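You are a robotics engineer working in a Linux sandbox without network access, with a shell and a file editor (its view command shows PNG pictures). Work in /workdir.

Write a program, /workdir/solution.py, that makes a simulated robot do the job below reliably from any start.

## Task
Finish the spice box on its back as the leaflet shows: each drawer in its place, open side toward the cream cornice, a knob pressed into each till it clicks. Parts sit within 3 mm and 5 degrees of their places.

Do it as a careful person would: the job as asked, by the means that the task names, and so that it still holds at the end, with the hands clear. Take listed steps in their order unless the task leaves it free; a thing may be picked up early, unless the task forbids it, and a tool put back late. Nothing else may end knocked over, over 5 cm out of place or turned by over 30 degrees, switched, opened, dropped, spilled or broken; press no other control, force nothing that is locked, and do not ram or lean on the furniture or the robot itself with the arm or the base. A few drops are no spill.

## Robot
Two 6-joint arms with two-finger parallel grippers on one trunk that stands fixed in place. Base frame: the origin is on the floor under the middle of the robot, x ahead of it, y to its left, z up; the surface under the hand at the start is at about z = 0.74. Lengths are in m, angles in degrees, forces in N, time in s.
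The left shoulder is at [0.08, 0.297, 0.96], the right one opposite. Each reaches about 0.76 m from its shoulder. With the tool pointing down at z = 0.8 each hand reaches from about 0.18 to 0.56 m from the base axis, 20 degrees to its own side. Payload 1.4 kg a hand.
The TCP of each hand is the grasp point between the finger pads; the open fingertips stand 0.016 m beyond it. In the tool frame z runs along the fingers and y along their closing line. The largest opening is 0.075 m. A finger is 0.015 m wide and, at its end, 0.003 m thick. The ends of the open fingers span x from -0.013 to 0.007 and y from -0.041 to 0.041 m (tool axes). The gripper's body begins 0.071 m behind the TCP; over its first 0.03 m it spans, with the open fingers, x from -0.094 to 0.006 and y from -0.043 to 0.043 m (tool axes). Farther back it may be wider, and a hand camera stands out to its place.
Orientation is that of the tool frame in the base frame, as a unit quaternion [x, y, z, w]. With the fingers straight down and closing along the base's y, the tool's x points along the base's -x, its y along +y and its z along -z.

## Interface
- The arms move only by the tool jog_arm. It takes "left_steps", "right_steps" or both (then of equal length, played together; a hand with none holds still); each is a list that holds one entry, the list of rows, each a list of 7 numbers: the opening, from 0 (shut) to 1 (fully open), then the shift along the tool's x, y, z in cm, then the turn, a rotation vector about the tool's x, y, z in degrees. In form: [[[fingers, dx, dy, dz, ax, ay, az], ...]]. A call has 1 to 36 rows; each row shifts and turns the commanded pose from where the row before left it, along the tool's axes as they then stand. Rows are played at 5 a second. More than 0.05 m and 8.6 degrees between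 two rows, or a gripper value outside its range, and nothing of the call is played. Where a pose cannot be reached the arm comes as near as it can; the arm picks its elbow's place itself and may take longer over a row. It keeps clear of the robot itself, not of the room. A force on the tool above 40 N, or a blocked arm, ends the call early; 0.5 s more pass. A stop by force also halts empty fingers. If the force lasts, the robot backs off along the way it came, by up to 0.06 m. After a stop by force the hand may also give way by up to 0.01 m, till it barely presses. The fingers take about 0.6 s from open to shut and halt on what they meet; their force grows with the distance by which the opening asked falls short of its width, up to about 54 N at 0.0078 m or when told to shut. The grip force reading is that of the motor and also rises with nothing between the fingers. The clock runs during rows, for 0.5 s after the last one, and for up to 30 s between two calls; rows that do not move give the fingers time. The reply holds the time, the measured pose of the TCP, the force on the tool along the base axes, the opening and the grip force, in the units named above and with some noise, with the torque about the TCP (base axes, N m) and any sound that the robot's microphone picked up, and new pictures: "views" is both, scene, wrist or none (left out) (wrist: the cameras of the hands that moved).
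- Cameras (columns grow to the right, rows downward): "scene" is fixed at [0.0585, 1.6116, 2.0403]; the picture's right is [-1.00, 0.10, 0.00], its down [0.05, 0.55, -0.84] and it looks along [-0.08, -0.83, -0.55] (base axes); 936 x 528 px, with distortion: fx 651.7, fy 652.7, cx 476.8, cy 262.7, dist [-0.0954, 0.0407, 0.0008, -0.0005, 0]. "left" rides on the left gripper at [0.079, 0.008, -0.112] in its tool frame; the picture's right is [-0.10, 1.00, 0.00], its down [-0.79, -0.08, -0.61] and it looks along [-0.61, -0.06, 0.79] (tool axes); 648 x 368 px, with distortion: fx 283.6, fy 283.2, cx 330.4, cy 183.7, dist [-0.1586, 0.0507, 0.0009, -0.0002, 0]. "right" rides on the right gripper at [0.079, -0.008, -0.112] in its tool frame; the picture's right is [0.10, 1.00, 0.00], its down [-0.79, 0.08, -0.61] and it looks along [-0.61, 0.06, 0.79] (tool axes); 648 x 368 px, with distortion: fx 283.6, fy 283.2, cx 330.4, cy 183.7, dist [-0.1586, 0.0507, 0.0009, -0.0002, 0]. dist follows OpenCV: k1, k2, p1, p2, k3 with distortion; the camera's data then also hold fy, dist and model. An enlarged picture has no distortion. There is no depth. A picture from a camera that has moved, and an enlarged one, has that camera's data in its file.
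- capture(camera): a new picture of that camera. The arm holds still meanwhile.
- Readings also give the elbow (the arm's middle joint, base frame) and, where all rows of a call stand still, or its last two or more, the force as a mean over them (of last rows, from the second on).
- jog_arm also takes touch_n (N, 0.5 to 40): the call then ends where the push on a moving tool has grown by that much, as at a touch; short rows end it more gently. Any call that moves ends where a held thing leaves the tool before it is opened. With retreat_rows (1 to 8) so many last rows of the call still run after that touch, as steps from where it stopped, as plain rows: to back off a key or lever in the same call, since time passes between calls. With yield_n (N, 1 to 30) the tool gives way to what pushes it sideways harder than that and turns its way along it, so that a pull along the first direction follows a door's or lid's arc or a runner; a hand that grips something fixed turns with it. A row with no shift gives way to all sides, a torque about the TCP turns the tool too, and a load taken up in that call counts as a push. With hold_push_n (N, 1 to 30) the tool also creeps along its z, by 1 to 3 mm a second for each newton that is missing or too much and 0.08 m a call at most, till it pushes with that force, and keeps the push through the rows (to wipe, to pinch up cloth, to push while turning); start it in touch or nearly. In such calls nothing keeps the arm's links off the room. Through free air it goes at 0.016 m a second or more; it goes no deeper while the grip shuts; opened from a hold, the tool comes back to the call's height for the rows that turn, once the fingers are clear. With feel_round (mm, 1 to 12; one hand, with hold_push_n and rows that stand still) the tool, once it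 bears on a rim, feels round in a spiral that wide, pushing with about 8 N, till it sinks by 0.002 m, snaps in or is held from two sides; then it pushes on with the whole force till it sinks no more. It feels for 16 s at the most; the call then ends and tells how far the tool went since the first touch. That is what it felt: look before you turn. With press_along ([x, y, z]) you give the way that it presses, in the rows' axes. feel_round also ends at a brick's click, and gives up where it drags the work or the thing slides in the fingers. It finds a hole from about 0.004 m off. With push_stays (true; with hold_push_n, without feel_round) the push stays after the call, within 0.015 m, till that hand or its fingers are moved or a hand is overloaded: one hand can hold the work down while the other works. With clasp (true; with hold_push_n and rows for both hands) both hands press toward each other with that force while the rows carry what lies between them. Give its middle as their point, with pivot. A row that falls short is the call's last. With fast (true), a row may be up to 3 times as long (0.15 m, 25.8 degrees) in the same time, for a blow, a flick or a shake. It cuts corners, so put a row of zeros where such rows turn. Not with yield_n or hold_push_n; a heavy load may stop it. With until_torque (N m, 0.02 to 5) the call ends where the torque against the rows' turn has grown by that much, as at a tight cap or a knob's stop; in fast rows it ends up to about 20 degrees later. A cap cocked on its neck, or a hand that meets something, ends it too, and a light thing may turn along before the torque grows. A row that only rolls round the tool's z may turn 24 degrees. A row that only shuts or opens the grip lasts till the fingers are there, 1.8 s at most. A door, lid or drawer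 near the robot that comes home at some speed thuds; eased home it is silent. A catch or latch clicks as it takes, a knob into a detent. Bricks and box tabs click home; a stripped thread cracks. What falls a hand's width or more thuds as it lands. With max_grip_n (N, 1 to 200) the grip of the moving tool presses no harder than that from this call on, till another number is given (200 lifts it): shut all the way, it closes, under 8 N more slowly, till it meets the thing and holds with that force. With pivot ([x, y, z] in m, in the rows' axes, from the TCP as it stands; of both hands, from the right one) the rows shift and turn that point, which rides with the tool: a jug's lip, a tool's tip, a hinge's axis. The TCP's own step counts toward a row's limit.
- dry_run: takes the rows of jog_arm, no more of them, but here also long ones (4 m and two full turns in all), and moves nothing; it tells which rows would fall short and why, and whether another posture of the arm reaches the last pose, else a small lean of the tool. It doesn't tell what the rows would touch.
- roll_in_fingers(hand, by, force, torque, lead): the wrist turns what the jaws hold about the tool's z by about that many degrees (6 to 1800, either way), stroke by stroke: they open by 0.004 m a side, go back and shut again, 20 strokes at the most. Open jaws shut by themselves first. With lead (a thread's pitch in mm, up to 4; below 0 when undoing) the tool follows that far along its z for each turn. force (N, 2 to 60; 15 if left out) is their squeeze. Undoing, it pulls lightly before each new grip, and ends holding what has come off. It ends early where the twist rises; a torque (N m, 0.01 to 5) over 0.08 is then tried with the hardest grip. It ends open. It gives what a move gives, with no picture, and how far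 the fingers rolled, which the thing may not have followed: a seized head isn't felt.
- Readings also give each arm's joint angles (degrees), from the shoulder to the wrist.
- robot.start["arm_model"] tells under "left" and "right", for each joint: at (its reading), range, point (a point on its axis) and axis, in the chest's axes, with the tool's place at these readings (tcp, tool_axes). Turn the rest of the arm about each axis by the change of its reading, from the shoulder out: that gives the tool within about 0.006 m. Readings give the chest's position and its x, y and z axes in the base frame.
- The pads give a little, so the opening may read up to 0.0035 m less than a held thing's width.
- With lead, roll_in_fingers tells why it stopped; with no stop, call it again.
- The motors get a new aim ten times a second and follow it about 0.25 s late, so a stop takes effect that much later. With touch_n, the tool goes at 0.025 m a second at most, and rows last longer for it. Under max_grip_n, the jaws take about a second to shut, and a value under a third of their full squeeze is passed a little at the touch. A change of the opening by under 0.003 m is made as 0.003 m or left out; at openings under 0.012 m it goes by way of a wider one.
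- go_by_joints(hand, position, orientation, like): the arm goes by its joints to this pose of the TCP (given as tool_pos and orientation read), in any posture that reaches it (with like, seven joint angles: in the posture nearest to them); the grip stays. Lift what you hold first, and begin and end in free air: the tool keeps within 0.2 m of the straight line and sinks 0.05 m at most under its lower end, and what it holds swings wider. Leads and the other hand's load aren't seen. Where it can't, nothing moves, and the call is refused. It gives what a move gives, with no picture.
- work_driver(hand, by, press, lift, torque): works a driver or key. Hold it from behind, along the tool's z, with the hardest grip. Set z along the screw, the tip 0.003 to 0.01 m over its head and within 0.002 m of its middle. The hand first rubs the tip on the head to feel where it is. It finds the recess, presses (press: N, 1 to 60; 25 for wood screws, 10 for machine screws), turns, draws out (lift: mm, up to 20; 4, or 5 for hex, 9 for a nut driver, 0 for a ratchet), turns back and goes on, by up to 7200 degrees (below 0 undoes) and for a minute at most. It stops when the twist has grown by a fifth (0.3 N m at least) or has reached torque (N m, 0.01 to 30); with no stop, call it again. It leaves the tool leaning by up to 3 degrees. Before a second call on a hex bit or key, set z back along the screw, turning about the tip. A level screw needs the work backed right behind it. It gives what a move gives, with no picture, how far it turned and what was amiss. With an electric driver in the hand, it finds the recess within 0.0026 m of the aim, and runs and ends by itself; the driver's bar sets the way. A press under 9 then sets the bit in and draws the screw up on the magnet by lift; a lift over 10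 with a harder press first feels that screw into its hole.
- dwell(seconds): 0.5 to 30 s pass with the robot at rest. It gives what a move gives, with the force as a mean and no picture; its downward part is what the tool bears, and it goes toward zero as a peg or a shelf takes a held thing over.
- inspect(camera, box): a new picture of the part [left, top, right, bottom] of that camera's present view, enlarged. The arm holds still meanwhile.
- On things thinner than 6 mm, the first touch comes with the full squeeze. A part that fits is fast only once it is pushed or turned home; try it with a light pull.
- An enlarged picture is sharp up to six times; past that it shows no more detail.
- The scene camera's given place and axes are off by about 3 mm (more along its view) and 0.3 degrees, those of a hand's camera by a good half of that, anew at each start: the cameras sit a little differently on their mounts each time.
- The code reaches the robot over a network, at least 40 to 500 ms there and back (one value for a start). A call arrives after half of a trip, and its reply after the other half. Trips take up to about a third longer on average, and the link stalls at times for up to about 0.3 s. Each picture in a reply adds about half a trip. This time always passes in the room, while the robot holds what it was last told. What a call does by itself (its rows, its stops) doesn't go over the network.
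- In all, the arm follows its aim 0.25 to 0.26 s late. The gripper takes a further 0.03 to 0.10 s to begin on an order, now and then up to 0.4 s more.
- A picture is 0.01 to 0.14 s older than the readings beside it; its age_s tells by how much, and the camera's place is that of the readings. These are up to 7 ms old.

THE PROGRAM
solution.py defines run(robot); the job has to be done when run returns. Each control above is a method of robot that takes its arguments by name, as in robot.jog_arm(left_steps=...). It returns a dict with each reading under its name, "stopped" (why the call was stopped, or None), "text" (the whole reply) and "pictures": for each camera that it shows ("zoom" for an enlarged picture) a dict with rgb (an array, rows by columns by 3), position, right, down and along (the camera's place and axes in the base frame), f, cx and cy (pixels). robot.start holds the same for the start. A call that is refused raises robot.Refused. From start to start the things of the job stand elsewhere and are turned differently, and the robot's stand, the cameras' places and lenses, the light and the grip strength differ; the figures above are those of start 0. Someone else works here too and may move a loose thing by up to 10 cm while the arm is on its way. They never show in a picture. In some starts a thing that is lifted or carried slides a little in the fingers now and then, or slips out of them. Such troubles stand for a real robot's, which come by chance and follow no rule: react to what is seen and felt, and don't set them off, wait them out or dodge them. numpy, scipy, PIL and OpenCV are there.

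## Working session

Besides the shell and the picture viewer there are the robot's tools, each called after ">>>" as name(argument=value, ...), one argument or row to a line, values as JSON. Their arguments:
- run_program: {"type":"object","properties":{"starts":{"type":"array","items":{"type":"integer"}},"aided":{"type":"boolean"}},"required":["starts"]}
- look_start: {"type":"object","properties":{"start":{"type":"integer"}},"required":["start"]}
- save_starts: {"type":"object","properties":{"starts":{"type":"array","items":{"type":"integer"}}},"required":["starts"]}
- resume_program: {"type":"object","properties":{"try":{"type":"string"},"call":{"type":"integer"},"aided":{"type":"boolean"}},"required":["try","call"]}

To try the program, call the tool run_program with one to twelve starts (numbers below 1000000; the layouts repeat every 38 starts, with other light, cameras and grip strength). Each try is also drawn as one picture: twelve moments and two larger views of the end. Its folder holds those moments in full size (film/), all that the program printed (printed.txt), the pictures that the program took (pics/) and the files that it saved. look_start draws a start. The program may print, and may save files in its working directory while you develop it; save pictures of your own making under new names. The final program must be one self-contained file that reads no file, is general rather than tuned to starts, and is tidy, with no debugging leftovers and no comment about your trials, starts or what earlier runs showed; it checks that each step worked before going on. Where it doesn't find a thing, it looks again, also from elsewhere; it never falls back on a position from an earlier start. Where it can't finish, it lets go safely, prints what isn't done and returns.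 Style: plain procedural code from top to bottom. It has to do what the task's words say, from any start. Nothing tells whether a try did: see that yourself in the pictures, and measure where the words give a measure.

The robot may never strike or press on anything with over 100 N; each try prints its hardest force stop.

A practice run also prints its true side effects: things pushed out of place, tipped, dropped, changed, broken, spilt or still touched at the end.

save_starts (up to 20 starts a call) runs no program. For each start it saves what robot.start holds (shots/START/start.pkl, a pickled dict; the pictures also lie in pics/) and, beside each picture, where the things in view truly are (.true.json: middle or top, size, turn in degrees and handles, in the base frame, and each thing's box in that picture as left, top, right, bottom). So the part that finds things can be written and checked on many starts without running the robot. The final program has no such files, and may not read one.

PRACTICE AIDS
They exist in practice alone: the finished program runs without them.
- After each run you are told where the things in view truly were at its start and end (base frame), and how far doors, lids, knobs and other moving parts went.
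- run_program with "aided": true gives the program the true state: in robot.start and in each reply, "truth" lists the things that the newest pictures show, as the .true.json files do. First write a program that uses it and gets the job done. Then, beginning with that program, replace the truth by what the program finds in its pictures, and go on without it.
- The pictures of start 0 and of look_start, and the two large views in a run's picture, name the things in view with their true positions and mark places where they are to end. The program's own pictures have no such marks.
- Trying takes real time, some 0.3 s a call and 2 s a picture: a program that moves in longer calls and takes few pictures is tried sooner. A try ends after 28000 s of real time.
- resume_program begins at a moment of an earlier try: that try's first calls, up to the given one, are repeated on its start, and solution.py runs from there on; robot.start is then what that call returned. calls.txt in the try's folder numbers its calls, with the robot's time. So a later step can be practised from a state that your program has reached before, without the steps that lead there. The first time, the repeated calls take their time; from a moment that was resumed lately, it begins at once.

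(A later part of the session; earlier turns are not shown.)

View /workdir/v/a.png

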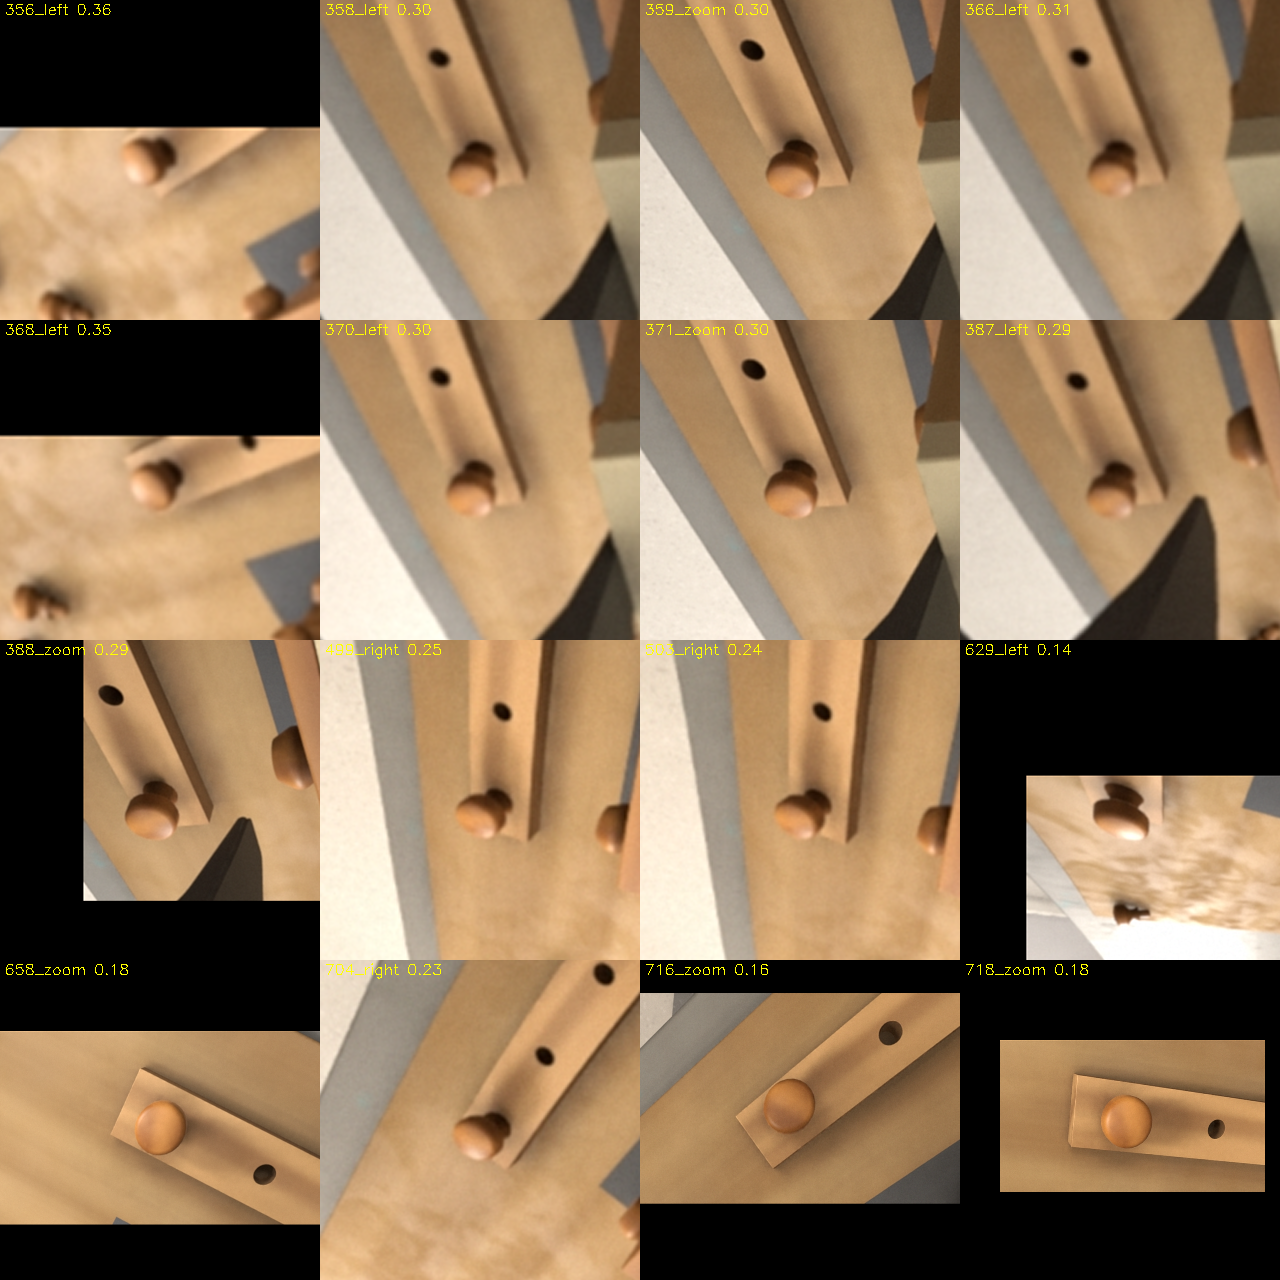

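View /workdir/v/b.png

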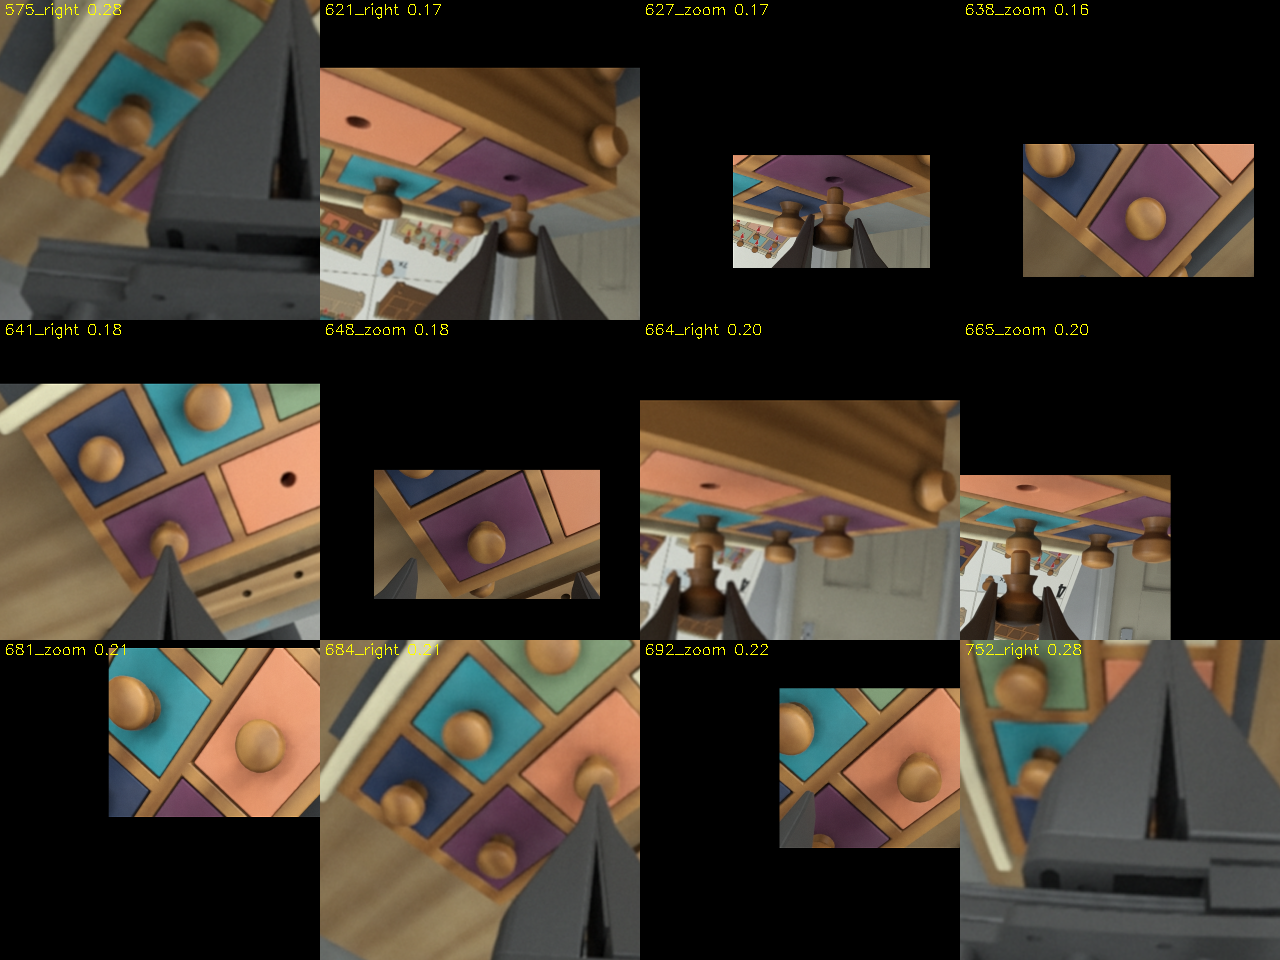

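```bash
cd /workdir; grep -n "^def " solution.py | sed -n 1,200p | cut -c1-140; grep -n -i "rack\|stand" solution.py | head -50
```

```text
62:def pose(rotation, position):
69:def shift(position):
73:def turn(axis, angle):
78:def twist(motion):
85:def untwist(frame):
90:def inverse(frame):
95:def carried(frame, points):
101:def length(vectors):
105:def unit(vectors):
109:def corners(block):
113:def grown(block, margin):
117:def lattice(low, high, step):
122:def crossed(points, eye, block):
132:def forward(joints):
146:def backward(tool):
163:def gravity(joints):
173:def deflection(errors, joints, way):
178:def tool_at(arm, joints, way=0, errors=None):
183:def tool_now(arm):
187:def camera_at(arm, joints, way=0, errors=None):
192:def joints_for(arm, tool):
199:def error_slopes(arm, joints, way):
206:def camera_doubt(arm, joints, way=0):
211:def calibrate(arm):
226:def hand_parts(opening):
237:def hand_points(opening):
252:def map_cells(points):
257:def raise_map(heights, points, top=None):
264:def map_room(job, without=None):
287:def beside_beam(arm, joints):
292:def beam_room(arm, joints, points):
302:def raised(arm, tools, height, tips):
310:def headroom(heights, frames, points):
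321:def new_arm(name, start):
335:def read(arm, reply):
352:def overdue(job):
356:def regain_aim(job, arm):
365:def play(job, arm, aims, grip=None, still=1, pace=1.0):
395:def trail(arm, joints, way):
401:def bearing(arm, tip, force):
407:def follow(job, arm, postures, pace=1.0, push=None, still=1):
423:def settle(job, arm, goal, tip, within, lean, gap=0.0, tries=12):
455:def moving_parts(arm):
460:def free_room(job, arm, joints, points):
473:def travel(job, arm, goal):
497:def park(job, arm):
503:def use(job, arm):
513:def project(shot, points):
518:def pixels(lens, local):
528:def sample(image, spots, smooth=True):
537:def in_view(shot, spots):
541:def unhidden(arm, points, eyes):
548:def visible(shot, points):
552:def develop(arm, picture):
572:def photograph(job, arm, around=None):
586:def rectangle(low, high, z):
591:def circle(centre, radius, count):
598:def dotted(lines, step):
607:def face_lines():
615:def box_outline(with_board):
631:def edges_in(shot, frame, outline):
640:def nearest_edges(shot, spots, normals, reach):
654:def fit(outline, frame, shots, stiffness, reaches):
678:def best_slide(shot, frame, outline, reach):
694:def learn(shot, firmness):
701:def move_box(job, change):
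716:def box_match(shot, outline, doubt):
725:def anchor(job, shot, outline, least):
742:def find_box(shot, outline, cameras):
769:def find_trunk(job):
787:def viewpoints(job, arm, targets, near, far, clear=30 * MM, count=3000):
804:def sighted_from(arm, joints, points, far=0.42):
812:def meet_box(job, arm):
832:def study_box(job, arm, count):
846:def survey(job, arm, points, wanted):
868:def drawer_shape(wide):
902:def loose(turning, sliding):
907:def loose_in(frame, turning, sliding):
913:def best_shots(shots, points, count):
920:def plan_grid(z, area=AREA):
925:def plan_view(shot, grid):
937:def paint(mask, shot, points, value):
945:def peaks(merit, count, apart):
951:def drawer_guesses(shots, dropped):
992:def tint(rgb):
997:def board_tint(shots):
1005:def plate_tint(shape, frame, shots):
1019:def middle(thing):
1023:def worth(match):
1027:def fit_drawer(shape, frame, shots):
1032:def find_drawers(job, shots):
1055:def refit(drawer, shot):
1059:def watch(job, shots):
1069:def side_grids(shape, frame):
1075:def unblocked(job, points, eyes, but):
1085:def openness(rgb):
1095:def beliefs(drawer):
1099:def judge_sides(job, drawer, shots):
1117:def side_known(drawer):
1125:def knob_shape():
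1160:def redness(shot):
1165:def in_red(shot):
1171:def over_block(points, block):
1175:def floor_under(job, points):
1180:def levelled(frame):
1185:def lying_knob(job, place, heading, tilt=KNOB_LEAN):
1192:def slid(shape, frame, shot, reach, level=True):
1201:def fit_knob(frame, shots, keys, turning, sliding):
1207:def laid_flat(match, shot):
1216:def keyed(place, shots):
1221:def knob_at(job, place, shots, reach=0.0):
1233:def red_spots(job, shots):
1249:def odd_spots(job, shots):
1264:def is_new(job, frame, but=None):
1269:def find_knobs(job, shots):
1287:def find_leaflet(job, shots):
1310:def pointing(heading, tilt, side=0.0):
1315:def is_upright(frame):
1319:def drawer_grasps(drawer):
1338:def square_grasps(frame):
1349:def rough_grasps(job, frame):
1373:def strain(job, arm, tools, opening, lift):
1401:def hardship(job, arm, tools, opening):
1410:def strains(job, holds, frames, lift):
1421:def cell_pose(drawer):
1425:def goals_for(job, thing):
1435:def resting_places(job, shape, frame):
1458:def plan_move(job, thing):
1512:def any_way(job, count):
1518:def plan_nudge(job, thing):
1549:def table_points(centre=None, radius=1.0):
1557:def look_over(job, points):
1569:def lose(job, thing):
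1575:def bounds(points, margin):
1579:def surroundings(thing, margin):
1583:def fit_near(shape, frame, shot, resting=True):
1602:def see_again(job, arm, thing, margin=10 * MM):
1619:def face(job, thing, arms):
1636:def look_closer(job, thing, margin):
1644:def follow_hunches(job, knob):
1655:def search(job, thing):
1675:def study_sides(job, drawer):
1704:def check_others(job, thing):
1716:def over(job, arm, tool, least, room=12 * MM):
1724:def glide(job, arm, goal, pace=0.25, push=None):
1732:def rise(job, arm, least):
1741:def set_fingers(job, arm, opening):
1745:def gripping(arm, grasp):
1749:def take(job, arm, thing, grasp):
1802:def spun_like(frame, other):
1808:def let_go(job, arm, opening):
1813:def see_held(job, arm, hold, also=()):
1836:def set_down(job, arm, hold, target):
1865:def put_away(job, arm, hold):
1883:def nudge(job, thing):
1903:def shoulder_step(arm, joints, tip, height):
1910:def dip(job, arm, tip, height):
1917:def poise(job, arm, entry, tip, gap, within, lean, tries):
1928:def hide_load(shot):
1934:def box_seen(job, arm):
1943:def follow_box(job, arm):
1959:def hover(job, arm, tool, least):
1971:def leaning(toe, way, aside, height, tilt):
1977:def lower_drawer(job, arm, hold, cell, toe, way, end):
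1993:def insert_drawer(job, arm, hold, target):
2031:def press(job, thing, top, forces):
2060:def front_in_cell(job, arm, drawer):
2079:def height_in_cell(job, drawer):
2095:def seat_drawer(job, drawer):
2114:def see_hole(shot, hole, shape):
2127:def insert_knob(job, arm, hold, target):
2160:def drawer_under(job, knob):
2170:def stands_in(job, knob, drawer):
2185:def seat_knob(job, knob, drawer):
2201:def bring_home(job, thing):
2238:def get_ready(robot):
2277:def do_all(job, things):
2287:def run(robot):
27:RACK = np.array([(-160, -170, -76), (-130, 170, -64)]) * MM
50:# An arm's errors: joint offsets, sag per N m, gear play, the stand's place and the camera's seat.
51:OFFSET, SAG, PLAY, STAND, SEAT = (slice(k, k + 6) for k in range(0, 30, 6))
174:    """How far the links stand from where the motors read."""
180:    return arm.root @ twist(errors[STAND]) @ forward(joints + deflection(errors, joints, way))
194:    links, bend = backward(inverse(arm.root @ twist(arm.errors[STAND])) @ tool)
270:    for frame, blocks in ((np.eye(4), box), (job.board, (PLANK, RACK)), (job.arms[0].body, body)):
293:    """For each posture, how far some points of the hand stay from the beam of the robot's stand."""
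311:    """For each frame, how far the lowest of its points stands over the map."""
621:        dots += [dotted(rectangle(*RACK, RACK[1, 2]) + rectangle(*PLANK, -75.6 * MM)
623:        dots += [circle((-0.145, 0.05 * k, RACK[1, 2]), 3.8 * MM, 8) for k in range(-3, 4)]
772:    first, last = (arms[k].root @ twist(arms[k].errors[STAND]) @ shift(-arms[k].shoulder) for k in (0, -1))
908:    """The same, with the degrees and millimetres given along the axes in which a frame stands."""
957:    standing = [(NARROW, 23, 23, upright), (WIDE, 23, 32, upright)]
960:    levels = [(-6, standing), (-13, standing + tall), (-21, tall), (-30, flat), (-39, flat)]
961:    for z, kinds in levels + [(46, flat), (64, tall), (70, standing)] * dropped:
1217:    """The pictures in which a knob at a place stands out best; the box is too much like it in colour."""
1837:    """Stand or lay a held thing on the board. Where it meets something on the way, that spot is shunned."""
1972:    """A drawer's pose over its cell, leaning toward a lower corner that stands aside; in mm and degrees."""
2061:    """How far a drawer's front stands out of its cell; None where the pictures from here do not show it there."""
2161:    """The drawer in whose hole a knob stands, if any."""
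2170:def stands_in(job, knob, drawer):
2186:    """Press a knob that stands in its hole till it has snapped in, and see that it stays there."""
2188:        if not stands_in(job, knob, drawer):
2299:            print(f"Not done: the {drawer.name} drawer's knob stands in its hole, but no click was heard.")
```

```bash
cd /workdir; sed -n 1,60p solution.py; sed -n 1120,1310p solution.py
```

```text
"""Finish the spice box: seven drawers into their cells, then a knob pressed into each.

Places are kept in the box's frame: the origin is the middle of its face, x points to the cornice and z up.
Each arm first learns its own errors from pictures of the box; all else is then measured with the hand cameras.
"""
import contextlib
import functools
import itertools
from types import SimpleNamespace

import cv2
import numpy as np
from scipy.spatial.transform import Rotation

MM, DEG = 0.001, np.pi / 180
UP = np.array([0.0, 0.0, 1.0])
TIME_LIMIT = 4500

# The work: sizes of the parts, and the cell that the leaflet gives to each drawer.
FACE_HEIGHT, BOARD, TABLE = 0.825, -76 * MM, -85 * MM
CELLS = {"blue": (27.5, 82.5), "teal": (27.5, 27.5), "green": (27.5, -27.5), "yellow": (27.5, -82.5),
         "purple": (-27.5, 73.33), "orange": (-27.5, 0.0), "cream": (-27.5, -73.33)}
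CARCASS = np.array([(-61, -116, -76), (61, 116, 0)]) * MM
CORNICE = np.array([(61, -124, -76), (70, 124, 8)]) * MM
CREST = np.array([(70, -110, -76), (101, 110, -55)]) * MM
FEET = np.array([(-74, -112, -76), (-61, 112, -4)]) * MM
RACK = np.array([(-160, -170, -76), (-130, 170, -64)]) * MM
PLANK = np.array([(-195, -400, -85), (135, 400, -76)]) * MM
KNOB_SEAT, KNOB_LEAN, PEG_END, DRAWER_FOOT = 14.5 * MM, 76 * DEG, -24.5 * MM * UP, -70 * MM * UP
AREA = np.array([(-230, -540), (220, 540)]) * MM

# The arms: joint ranges, the wrist's place in the tool frame, and how far each joint trails and jumps.
SHOULDERS = {"left": (0.06, 0.3, 0.96), "right": (0.06, -0.3, 0.96)}
BEAM = np.array([(-0.2, -0.435, 0.795), (0.16, 0.435, 0.86)])
WRIST = np.array([-44.0, 0.0, -166.2]) * MM
LOWEST = np.array([-148, -88, 2, -88, -88, -118]) * DEG
HIGHEST = np.array([148, 118, 175, 88, 88, 118]) * DEG
TRAIL = np.array([0.42, 1.6, 1.0, 1.35, 1.2, 1.0]) * DEG
USUAL_TRAILS = np.array([(-0.35, -0.1, -0.3, -1.3, -1.1, -1.0), (0.35, 0.5, -0.2, 1.3, 1.1, 1.0)]) * DEG
TRAILS_PER_LOAD = np.array([(0, -0.2, -0.18, -0.3, 0, 0), (0, 0.09, 0.19, 0, 0, 0)]) * DEG
JUMP = np.array([0.35, 0.55, 0.6, 0.5, 0.45, 0.35]) * DEG
STIFFNESS = np.array([80.0, 80, 80, 10, 10, 10])
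# Under a light pull a joint gives by these shares of it: at once, and over five seconds.
FLEX, CREEP = np.array([0.4, 0.05, 0.12, 0.12, 0.04, 0.08]), np.array([0.35, 0.04, 0.1, 0.04, 0.01, 0.02])
EASE = 0.55 * TRAIL * (FLEX + CREEP)
NUDGES = np.vstack([np.zeros(6), np.eye(6) * 1e-5])
ROW_UNITS = np.r_[[DEG] * 3, [10 * MM] * 3]
FULL_OPENING, PAD, FINGERTIP = 75 * MM, np.array([-2.5, 0, 9.5]) * MM, np.array([-2.5, 0, 16]) * MM

# An arm's errors: joint offsets, sag per N m, gear play, the stand's place and the camera's seat.
OFFSET, SAG, PLAY, STAND, SEAT = (slice(k, k + 6) for k in range(0, 30, 6))
ERROR_UNITS = np.r_[[DEG] * 21, [MM] * 3, [DEG] * 3, [MM] * 3]
USUAL_ERRORS = ERROR_UNITS * np.r_[[0] * 6, 0, 0.055, 0.02, 0.35, 0.55, 0, -0.14, -0.05, -0.02, -0.08, -0.13, -0.1,
                                   0, -0.9, 0, 0, 0, 0, [0] * 6]
ERROR_SPREAD = ERROR_UNITS * np.r_[0.5, 0.4, 0.6, 4, 1.5, 2.5, 0.01, 0.02, 0.03, 0.15, 0.2, 0.01, [0.03] * 6,
                                   0.2, 0.3, 1, 40, 40, 10, 0.17, 0.17, 0.17, 1.7, 1.7, 3]
VIEW_SCATTER = np.diag(np.r_[[0.1 * DEG] * 3, [0.4 * MM] * 3] ** 2)


# ---------------------------------------------------------------- poses
    return first > 0.4 and other < 0.1 or first > -0.15 and other < -0.4


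# ---------------------------------------------------------------- finding the knobs and the leaflet

def knob_shape():
    """A knob in its own frame: the origin is the middle of its head, the peg points along -z."""
    profile = np.array([(6.95, 0), (6.05, 5.45), (4.55, 9.53), (2.88, 10.42), (-2.88, 10.42), (-3.97, 9.73),
                        (-7.25, 5.66), (-10.1, 5.46), (-14.3, 7.45), (-14.4, 3.97), (-22.9, 3.97), (-24.3, 2.68)]) * MM
    levels = np.arange(6.85, -24.2, -0.4) * MM
    radii = np.interp(-levels, -profile[:, 0], profile[:, 1])
    slopes = np.diff(profile[:, 1]) / np.diff(profile[:, 0])
    slopes = slopes[np.searchsorted(-profile[:, 0], -levels) - 1][1::2]
    rims = np.vstack([circle((0, 0, z), radius, int(4 * radius / MM) + 8) for z, radius in profile[1:]])

    def outline(eye):
        z, radius = levels[1::2], radii[1::2]
        cosine = (radius + slopes * (eye[2] - z)) / max(length(eye[:2]), 1e-6)
        dots = [rims]
        for sign in (1, -1):
            angle = np.arctan2(eye[1], eye[0]) + sign * np.arccos(np.clip(cosine, -1, 1))
            outward = np.c_[np.cos(angle), np.sin(angle)]
            dots.append(np.c_[radius[:, None] * outward, z, unit(np.c_[slopes[:, None] * outward, 0 * z + 1])]
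                        [abs(cosine) < 1])
        dots = np.vstack(dots)
        way = eye - dots[:, :3]
        start = (dots[:, :2] * way[:, :2]).sum(1, keepdims=True) / (way[:, :2] ** 2).sum(1, keepdims=True)
        steps = np.c_[(levels - dots[:, 2:3]) / np.where(abs(way[:, 2:]) < 1e-6, 1e-6, way[:, 2:]), -start]
        passed = dots[:, None, :3] + steps[..., None] * way[:, None]
        inside = np.interp(-passed[..., 2], -profile[:, 0], profile[:, 1], 0, 0) - length(passed[..., :2])
        return dots[inside.max(1) < 0.05 * MM]

    solids = [np.vstack([circle((0, 0, z), radius, 12)[:, :3] for z, radius in part])
              for part in (profile[[1, 2, 3, 4, 6]], profile[7:9], profile[9:])]
    return SimpleNamespace(outline=outline, solids=solids, skin=np.vstack(solids)[::2], middle=-5 * MM * UP)


KNOB = knob_shape()


def redness(shot):
    """How much redder than the board each pixel is."""
    return tint(shot.tone ** 2 * 255)[..., 0] - shot.arm.board_tint[0]


def in_red(shot):
    """The picture with edges only where a knob's colour ends."""
    red = cv2.GaussianBlur(np.clip(redness(shot), -0.05, 0.25), (0, 0), 0.5 * shot.grain)
    return SimpleNamespace(**{**vars(shot), "tone": np.dstack([0.4 * red] * 3)})


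def over_block(points, block):
    return ((points[..., :2] > block[0, :2]) & (points[..., :2] < block[1, :2])).all(-1)


def floor_under(job, points):
    on_board = over_block(carried(inverse(job.board), points), PLANK)
    return np.where(over_block(points, CARCASS), 0, np.where(on_board, BOARD, TABLE))


def levelled(frame):
    """A level frame at a knob's head, with x toward its peg."""
    return shift(frame[:3, 3]) @ turn("z", np.arctan2(-frame[1, 2], -frame[0, 2]))


def lying_knob(job, place, heading, tilt=KNOB_LEAN):
    """A knob on the board or the table, with its peg toward a heading."""
    place = np.array(place, float)
    place[..., 2] = floor_under(job, place) + 10.6 * MM
    return shift(place) @ turn("z", heading) @ turn("y", -tilt)


def slid(shape, frame, shot, reach, level=True):
    """A pose, moved by up to a reach to where a picture's edges suit it best."""
    centre, eye = carried(frame, shape.middle), shot.pose[:3, 3]
    scale = carried(inverse(shot.pose), centre)[2] / shot.focus[0]
    move = shot.pose[:3, :2] @ best_slide(shot, frame, shape.outline, min(reach / scale / shot.grain, 50))[0] * scale
    ray = unit(centre + move - eye)
    return shift(move - ray * move[2] / ray[2] if level and ray[2] < -0.3 else move) @ frame


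def fit_knob(frame, shots, keys, turning, sliding):
    """Fit a knob first by its colour's outline and then by all its edges."""
    match = fit(KNOB.outline, frame, keys, loose((turning, turning, 0.1), sliding), (6, 4, 3))
    return fit(KNOB.outline, match.pose, shots, loose((turning, turning, 0.1), 1.5), (2, 2))


def laid_flat(match, shot):
    """A knob's fit at the lean with which it rests on a flat top, unless a picture speaks against that."""
    start = levelled(match.pose) @ turn("y", -KNOB_LEAN)
    flat = fit(KNOB.outline, start, [shot], loose_in(start, (0.02, 0.02, 3), 1.5), (3, 2, 2))
    end_on = unit(carried(inverse(start), shot.pose[:3, 3]))[2] > 0.9
    suits = abs(start[2, 2] - match.pose[2, 2]) < 0.32 and (end_on or flat.share > match.share - 0.12)
    return flat if suits else match


def keyed(place, shots):
    """The pictures in which a knob at a place stands out best; the box is too much like it in colour."""
    return shots if place[2] > -20 * MM else [in_red(shot) for shot in shots]


def knob_at(job, place, shots, reach=0.0):
    """The best fit of a knob with its head near a place, turned any way."""
    keys = keyed(place, shots)
    starts = list(lying_knob(job, [place] * 10, np.arange(10) * np.pi / 5))
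    starts += [shift(high * MM * UP) @ lying_knob(job, place, 0, tilt) for high, tilt in ((-3.6, np.pi), (5, 0))]
    if reach and shots:
        starts += [slid(KNOB, start, keys[0], reach) for start in starts]
    matches = [fit(KNOB.outline, start, keys, loose((20, 20, 0.1), 3), (6, 4, 3)) for start in starts]
    matches.sort(key=lambda match: -match.share)
    return max((fit_knob(match.pose, shots, keys, 10, 2) for match in matches[:4]), key=lambda match: match.share)


def red_spots(job, shots):
    """Places on the board and the table at which the pictures agree on a knob's colour."""
    grid = plan_grid(0)
    grid[..., 2] = np.minimum(floor_under(job, grid), BOARD) + 10 * MM
    merit, total = 0, 0.15
    for shot in shots:
        covered = SimpleNamespace(**{**vars(shot), "free": shot.free.copy()})
        for drawer in job.drawers:
            if drawer.pose is not None:
                paint(covered.free, shot, carried(drawer.pose, corners(grown(drawer.shape.block, MM))), 0)
        spots, weight = plan_view(covered, grid)
        merit, total = merit + weight * np.clip(sample(redness(shot), spots), 0, 0.2), total + weight
    merit = cv2.GaussianBlur(merit / total, (0, 0), 2.5)
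    return [(grid[peak].astype(float), merit[peak]) for peak in peaks(merit * (merit > 0.06), 16, 9)]


def odd_spots(job, shots):
    """Places on the filled box at which something covers part of a drawer's front."""
    spots = []
    for drawer in job.drawers:
        half = drawer.shape.plate[1, :2] - 2 * MM
        grid = plan_grid(0, np.array([-half, half]) + np.array(CELLS[drawer.name]) * MM)
        views = [(sample(shot.rgb, project(shot, grid)), visible(shot, grid), shot.arm) for shot in shots]
        odd = [np.where(shown, length(tint(rgb) - arm.board_tint - TINTS[drawer.name]), np.nan)
               for rgb, shown, arm in views if shown.mean() > 0.6]
        if drawer.done and odd:
            odd = cv2.GaussianBlur(np.nan_to_num(np.fmin.reduce(odd)).astype(np.float32), (0, 0), 2)
            spots += [(grid[peak] + 10 * MM * UP, 0.1) for peak in peaks(odd * (odd > 0.18), 2, 7)]
    return spots


def is_new(job, frame, but=None):
    place = carried(frame, KNOB.middle)
    return all(knob is but or knob.pose is None or length(middle(knob) - place) > 15 * MM for knob in job.knobs)


def find_knobs(job, shots):
    """Give poses to lost knobs where the pictures plainly show one, and note the hunches that remain."""
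    offers = []
    for place, merit in red_spots(job, shots) + odd_spots(job, shots):
        near = [shot for shot in shots if unblocked(job, place, shot.pose[:3, 3], None)]
        near = best_shots(near, place + lattice((-1, -1, 0), (1, 1, 0), 1) * 12 * MM, 5)
        match = knob_at(job, place, near, 16 * MM * (place[2] > 0))
        likely = 3 * MM < match.pose[2, 3] - floor_under(job, place) < 28 * MM
        offers.append((match.share * likely, merit, match.pose if likely else lying_knob(job, place, 0)))
    job.hunches, lost = [], [knob for knob in job.knobs if knob.pose is None]
    for share, merit, frame in sorted(offers, key=lambda offer: -offer[0] - 5 * offer[1]):
        if lost and is_new(job, frame):
            if (share > 0.58 or merit > 0.115) and frame[2, 3] < -20 * MM:
                lost.pop(0).pose = frame
            else:
                job.hunches.append(frame)


def find_leaflet(job, shots):
    """Place the leaflet's lower edge by where its bright sheet ends."""
    slope = np.array([np.cos(63 * DEG), 0, np.sin(63 * DEG)])
    rim = np.array([(0, y) for y in np.linspace(-0.19, 0.19, 12)]
                   + [(s, y) for s in (0.02, 0.05, 0.08) for y in (-0.21, 0.21)])
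    inward = np.where(rim[:, :1] == 0, slope, -np.sign(rim[:, 1:]) * (0, 1, 0)) * 7 * MM
    points = rim[:, :1] * slope + rim[:, 1:] * (0, 1, 0)
    places = lattice((0.14, -0.16, -0.2), (0.32, 0.16, 0.2), 0.008)
    frames = shift(np.c_[places[:, :2], np.full(len(places), TABLE)]) @ turn("z", places[:, 2] * 2)
    merit, total = 0, 5
    for shot in best_shots(shots, lattice((0.22, -0.15, TABLE), (0.22, 0.15, TABLE), 0.02), 8):
        spots = [project(shot, carried(frames, points + sign * inward)).reshape(-1, 41 * len(points), 2)
                 for sign in (1, -1)]
        light, shown = shot.tone[..., 2].copy(), in_view(shot, spots[0]) & in_view(shot, spots[1])
        step = np.clip(sample(light, spots[0]) - sample(light, spots[1]), -0.08, 0.08)
        merit = merit + (step * shown).reshape(len(frames), -1).sum(1)
        total = total + shown.reshape(len(frames), -1).sum(1)
    if np.max(merit / total) > 0.03:
        job.leaflet = frames[(merit / total).argmax()]


# ---------------------------------------------------------------- choosing an arm, a grasp and a way

def pointing(heading, tilt, side=0.0):
```

```bash
cd /workdir; sed -n 1545,1715p solution.py; sed -n 2155,2299p solution.py
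```

```text
# ---------------------------------------------------------------- looking for things

def table_points(centre=None, radius=1.0):
    """Points over the table and the box at which a loose thing may lie."""
    points = lattice((*AREA[0] + 0.02, BOARD + 0.01), (*AREA[1] - 0.03, BOARD + 0.01), 0.02)
    points = points[(abs(points[:, 0] - 0.01) > 0.1) | (abs(points[:, 1]) > 0.135)]
    points = np.vstack([points, lattice((-0.05, -0.1, 0.01), (0.05, 0.1, 0.01), 0.02)])
    return points if centre is None else points[length(points[:, :2] - centre[:2]) < radius]


def look_over(job, points):
    """Fresh pictures of some points, from both arms as need be."""
    job.shots, wanted = [], np.full(len(points), 2)
    arms = sorted(job.arms, key=lambda arm: length(points.mean(0) - arm.root[:3, 3]))
    for arm in arms:
        mine = (arm is arms[1]) | (length(points - arm.root[:3, 3]) < length(points - arms[1].root[:3, 3]) + 0.1)
        if (wanted[mine] > 0).mean() > 0.05 if mine.any() else False:
            use(job, arm)
            wanted[mine] = survey(job, arm, points[mine], wanted[mine])
    return job.shots


def lose(job, thing):
    if thing.pose is not None:
        thing.last_seen, thing.pose = middle(thing), None
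    map_room(job)


def bounds(points, margin):
    return corners(grown(np.array([points.min(0), points.max(0)]), margin))


def surroundings(thing, margin):
    return bounds(carried(thing.pose, np.vstack(thing.shape.solids)), margin)


def fit_near(shape, frame, shot, resting=True):
    """The better of a shape's fits in one picture: from a pose, and from where the edges draw that pose."""
    key = keyed(frame[:3, 3], [shot])[0] if shape is KNOB and resting else shot
    matches = []
    for start in (frame, slid(shape, frame, key, 9 * MM, resting)):
        eye = carried(inverse(start), shot.pose[:3, 3])
        if shape is KNOB:
            end_on = not resting and unit(eye)[2] > 0.7
            matches.append(fit_knob(start, [shot], [key], 0.03 if end_on else 6, (3, 3, 1.5) if resting else 2))
        elif resting:
            start = fit(shape.front, start, [shot], loose_in(start, (0.02, 0.02, 5), (4, 4, 0.3)), (12, 8, 6)).pose
            matches.append(fit(shape.outline, start, [shot], loose(1.5, 2), (5, 4, 3, 2, 2)))
        else:
            seat, give = inverse(shot.tool) @ start, 1 if len(shape.outline(eye)) > len(shape.front(eye)) else 0.05
            start = fit(shape.outline, start, [shot], loose_in(seat, (0.1, 5 * give, 0.1), (4, 1, 4)), (12, 8, 6)).pose
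            matches.append(fit(shape.outline, start, [shot], loose(1.5 * give, 2), (5, 4, 3, 2, 2)))
    return matches[int(worth(matches[1]) > 1.1 * worth(matches[0]))]


def see_again(job, arm, thing, margin=10 * MM):
    """Measure a loose thing in an enlarged picture. Gives the picture, or None if the thing is not there."""
    shot = photograph(job, arm, surroundings(thing, margin))
    eye = shot.pose[:3, 3]
    for other in job.drawers:
        if other.pose is not None and not other.done and length(middle(other) - eye) < length(middle(thing) - eye):
            paint(shot.free, shot, carried(other.pose, other.shape.solids[0]), 0)
    match = fit_near(thing.shape, thing.pose, shot)
    if thing.shape is KNOB and match.share < 0.7:
        match = max(match, knob_at(job, thing.pose[:3, 3], [shot], margin + 6 * MM), key=lambda match: match.share)
    if match.share < (0.58 if thing.shape is KNOB else 0.45) or match.hits < 25:
        lose(job, thing)
        return None
    thing.pose = (laid_flat(match, shot) if thing.shape is KNOB else match).pose
    return shot


def face(job, thing, arms):
    """Bring the camera of one of some arms to where it shows a thing whole. Tells whether one can."""
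    points, options = surroundings(thing, 3 * MM), []
    points = points[points[:, 2] > middle(thing)[2]]
    for arm in arms:
        postures = viewpoints(job, arm, middle(thing), 0.16, 0.34)
        eyes = camera_at(arm, postures)[:, None, :3, 3]
        shown = (sighted_from(arm, postures, points) & unblocked(job, points, eyes, thing)).mean(1)
        gain = 3 * shown + unit(eyes[:, 0] - middle(thing))[:, 2] - 2 * length(eyes[:, 0] - middle(thing))
        options += [(gain.max() + 0.4 * (arm is job.active), arm, postures[gain.argmax()])] if len(gain) else []
    if options:
        _, arm, posture = max(options, key=lambda option: option[0])
        use(job, arm)
        travel(job, arm, posture)
    return bool(options)


def look_closer(job, thing, margin):
    """Measure a loose thing from a place that shows it whole. Tells whether it is there."""
    if not face(job, thing, job.arms):
        lose(job, thing)
        return False
    return see_again(job, job.active, thing, margin) is not None


def follow_hunches(job, knob):
    """Look closer at the places where a lost knob may lie, till one of them shows it."""
    for _ in range(5):
        if knob.pose is not None or not job.hunches or overdue(job):
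            break
        knob.pose = job.hunches.pop(0)
        map_room(job)
        if not (is_new(job, knob.pose, knob) and look_closer(job, knob, 14 * MM) and is_new(job, knob.pose, knob)):
            knob.pose = None


def search(job, thing):
    """Look for a lost thing around where it was, then all over the table. Tells whether it is found."""
    near = np.zeros((0, 3)) if thing.last_seen is None else table_points(thing.last_seen, 0.15)
    job.knobs.sort(key=lambda knob: knob is not thing)
    for points in (near, table_points()):
        if len(points) and thing.pose is None and not overdue(job):
            job.surveyed = False
            map_room(job)
            shots = look_over(job, points)
            job.surveyed = True
            map_room(job)
            if shots:
                (find_knobs if thing.shape is KNOB else find_drawers)(job, shots)
        if thing.shape is KNOB:
            follow_hunches(job, thing)
    thing.last_seen = None
    map_room(job)
    return thing.pose is not None


def study_sides(job, drawer):
    """Look at a drawer from more sides till it is plain which one is open. Tells whether it is still there."""
    for _ in range(4):
        if side_known(drawer) and (beliefs(drawer)[0] > 0.15 or drawer.pose[2, 0] < -0.7):
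            break
        grids, options = side_grids(drawer.shape, drawer.pose)[:, 1::18, 1::11].reshape(len(drawer.votes), -1, 3), []
        normals, interest = (drawer.pose @ drawer.shape.sides)[:, :3, 0], np.minimum(np.exp(4 * beliefs(drawer)), 1)
        for arm in job.arms:
            postures = viewpoints(job, arm, middle(drawer), 0.15, 0.33, 15 * MM)
            cameras = camera_at(arm, postures)
            eyes, gain = cameras[:, None, :3, 3], 0
            for grid, normal, weight in zip(grids, normals, interest):
                shown = in_view(arm.lens, pixels(arm.lens, carried(inverse(cameras), grid)))
                facing = np.clip(unit(eyes[:, 0] - grid.mean(0)) @ normal / 0.55, 0, 1)
                gain = gain + (shown & unblocked(job, grid, eyes, drawer)).all(1) * facing ** 2 * weight
            gain = gain * job.random.uniform(0.85, 1, len(gain)) * (1 if arm is job.active else 0.7)
            options += [(gain.max(), arm, postures[gain.argmax()])] if gain.max(initial=0) > 0.12 else []
        if not options:
            break
        _, arm, posture = max(options, key=lambda option: option[0])
        use(job, arm)
        travel(job, arm, posture)
        shot = see_again(job, arm, drawer)
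        if shot is None:
            return False
        judge_sides(job, drawer, [shot])
    return True


def check_others(job, thing):
    """Make sure of the other loose drawers that are lost or were missed in a picture, lest a hand run into one."""
    for drawer in job.drawers:
        if drawer is not thing and not drawer.done and drawer.alarms < 2 and (drawer.missed or drawer.pose is None):
            drawer.alarms += 1
            if drawer.pose is None or not look_closer(job, drawer, 14 * MM):
                search(job, drawer)
        drawer.missed = False


# ---------------------------------------------------------------- taking and setting down

            return True
        glide(job, arm, shift(9 * MM * UP) @ entry)
    return False


def drawer_under(job, knob):
    """The drawer in whose hole a knob stands, if any."""
    for drawer in job.drawers:
        if drawer.done and drawer.knob is None and knob.pose[2, 2] > 0.87:
            miss = knob.pose[:3, 3] - drawer.pose[:3, 3]
            if length(miss[:2]) < 10 * MM and miss[2] < KNOB_SEAT + 10 * MM:
                return drawer
    return None


def stands_in(job, knob, drawer):
    """Whether a knob is seen in a drawer's hole: from here, from a better place, or once the box is found anew."""
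    arm, seat = job.active, shift(KNOB_SEAT * UP) @ drawer.pose
    set_fingers(job, arm, FULL_OPENING)
    for look in range(0 if sighted_from(arm, arm.joints[None], seat[None, :3, 3]).all() else 1, 3):
        if look == 2:
            follow_box(job, job.active)
        knob.pose = seat
        seen = look_closer(job, knob, 10 * MM) if look else see_again(job, arm, knob) is not None
        if seen and drawer_under(job, knob) is drawer:
            knob.pose = seat
            return True
    return False


def seat_knob(job, knob, drawer):
    """Press a knob that stands in its hole till it has snapped in, and see that it stays there."""
    for presses in range(6):
        if not stands_in(job, knob, drawer):
            break
        drawer.clicked = sum(arm.snaps for arm in job.arms) > knob.snaps
        if drawer.clicked or presses == 5:
            drawer.knob = knob
        if drawer.knob is knob or not press(job, knob, knob.pose[:3, 3] + 8 * MM * UP, (16, 22, 28)):
            break
    map_room(job)
    return drawer.knob is knob


# ---------------------------------------------------------------- the job

def bring_home(job, thing):
    """Bring one thing to its place, by as many moves as it takes."""
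    is_knob = thing.shape is KNOB
    for _ in range(9):
        if overdue(job) or thing.pose is None and not search(job, thing):
            break
        check_others(job, thing)
        thing.snaps = sum(arm.snaps for arm in job.arms)
        if is_knob and drawer_under(job, thing) is not None:
            if seat_knob(job, thing, drawer_under(job, thing)):
                return True
            continue
        if not is_knob and not study_sides(job, thing):
            continue
        move = plan_move(job, thing)
        if move is None and look_closer(job, thing, 14 * MM):
            move = plan_move(job, thing)
        if move is None:
            if thing.pose is None or nudge(job, thing):
                continue
            break
        arm, grasp = move.hold
        use(job, arm)
        hold = take(job, arm, thing, grasp)
        if hold is None:
            continue
        step = set_down if move.drawer is None else insert_knob if is_knob else insert_drawer
        if not step(job, arm, hold, move.target):
            put_away(job, arm, hold)
        elif step is insert_knob and seat_knob(job, thing, move.drawer):
            return True
        if step is insert_drawer and (thing.pose is None or over_block(middle(thing), CARCASS)):
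            if seat_drawer(job, thing):
                return True
    return False


def get_ready(robot):
    """Find the box, learn both arms' errors and find the loose things. Gives None if the box is not seen."""
    def thing(name, shape):
        return SimpleNamespace(name=name, shape=shape, pose=None, last_seen=None, done=False, knob=None, failed=[],
                               missed=False, alarms=0, clicked=False)

    job = SimpleNamespace(robot=robot, arms=[new_arm(name, robot.start) for name in SHOULDERS], shots=[],
                          drawers=[thing(name, NARROW if x > 0 else WIDE) for name, (x, _) in CELLS.items()],
                          knobs=[thing("knob", KNOB) for _ in CELLS], leaflet=shift((0.16, 0, TABLE)),
                          board=np.eye(4), surveyed=False, ready=False, hunches=[], random=np.random.default_rng(0))
    for arm in job.arms:
        arm.lens = develop(arm, robot.start["pictures"][arm.name])
        regain_aim(job, arm)
    find_trunk(job)
    job.active, points = job.arms[1], table_points()
    wanted = np.full(len(points), 2)
    for arm, other in (job.arms, job.arms[::-1]):
        use(job, arm)
        if not meet_box(job, arm):
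            return None
        if not other.sights:
            other.root = arm.root @ shift(other.shoulder - arm.shoulder)
        find_trunk(job)
        study_box(job, arm, 9)
        find_trunk(job)
        shots = [shot for shot in job.shots if shot.arm is arm]
        arm.board_tint = board_tint(shots)
        wanted -= sighted_from(arm, np.array([shot.joints for shot in shots]), points).sum(0)
        mine = (points[:, 1] * arm.shoulder[1] > 0) | bool(other.sights)
        wanted[mine] = survey(job, arm, points[mine], wanted[mine])
    find_trunk(job)
    find_leaflet(job, job.shots)
    find_drawers(job, job.shots)
    find_knobs(job, job.shots)
    job.surveyed = job.ready = True
    map_room(job)
    return job


def do_all(job, things):
    """Place some things, the farthest first; come back to those that fail."""
    for _ in range(3):
        left = [thing for thing in things if not thing.done]
        while left:
            left.sort(key=lambda thing: np.inf if thing.pose is None else -thing.pose[0, 3] * (thing.shape is KNOB))
            thing = left.pop(0)
            thing.done = bring_home(job, thing)


def run(robot):
    job = get_ready(robot)
    if job is None:
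        print("Nothing is done: the spice box was not found.")
        return
    do_all(job, job.drawers)
    do_all(job, job.knobs[:sum(drawer.done for drawer in job.drawers)])
    park(job, job.active)
    for drawer in job.drawers:
        if not drawer.done or drawer.knob is None:
            print(f"Not done: the {drawer.name} drawer", "has no knob." if drawer.done else "is not in its place.")
        elif not drawer.clicked:
            print(f"Not done: the {drawer.name} drawer's knob stands in its hole, but no click was heard.")
```

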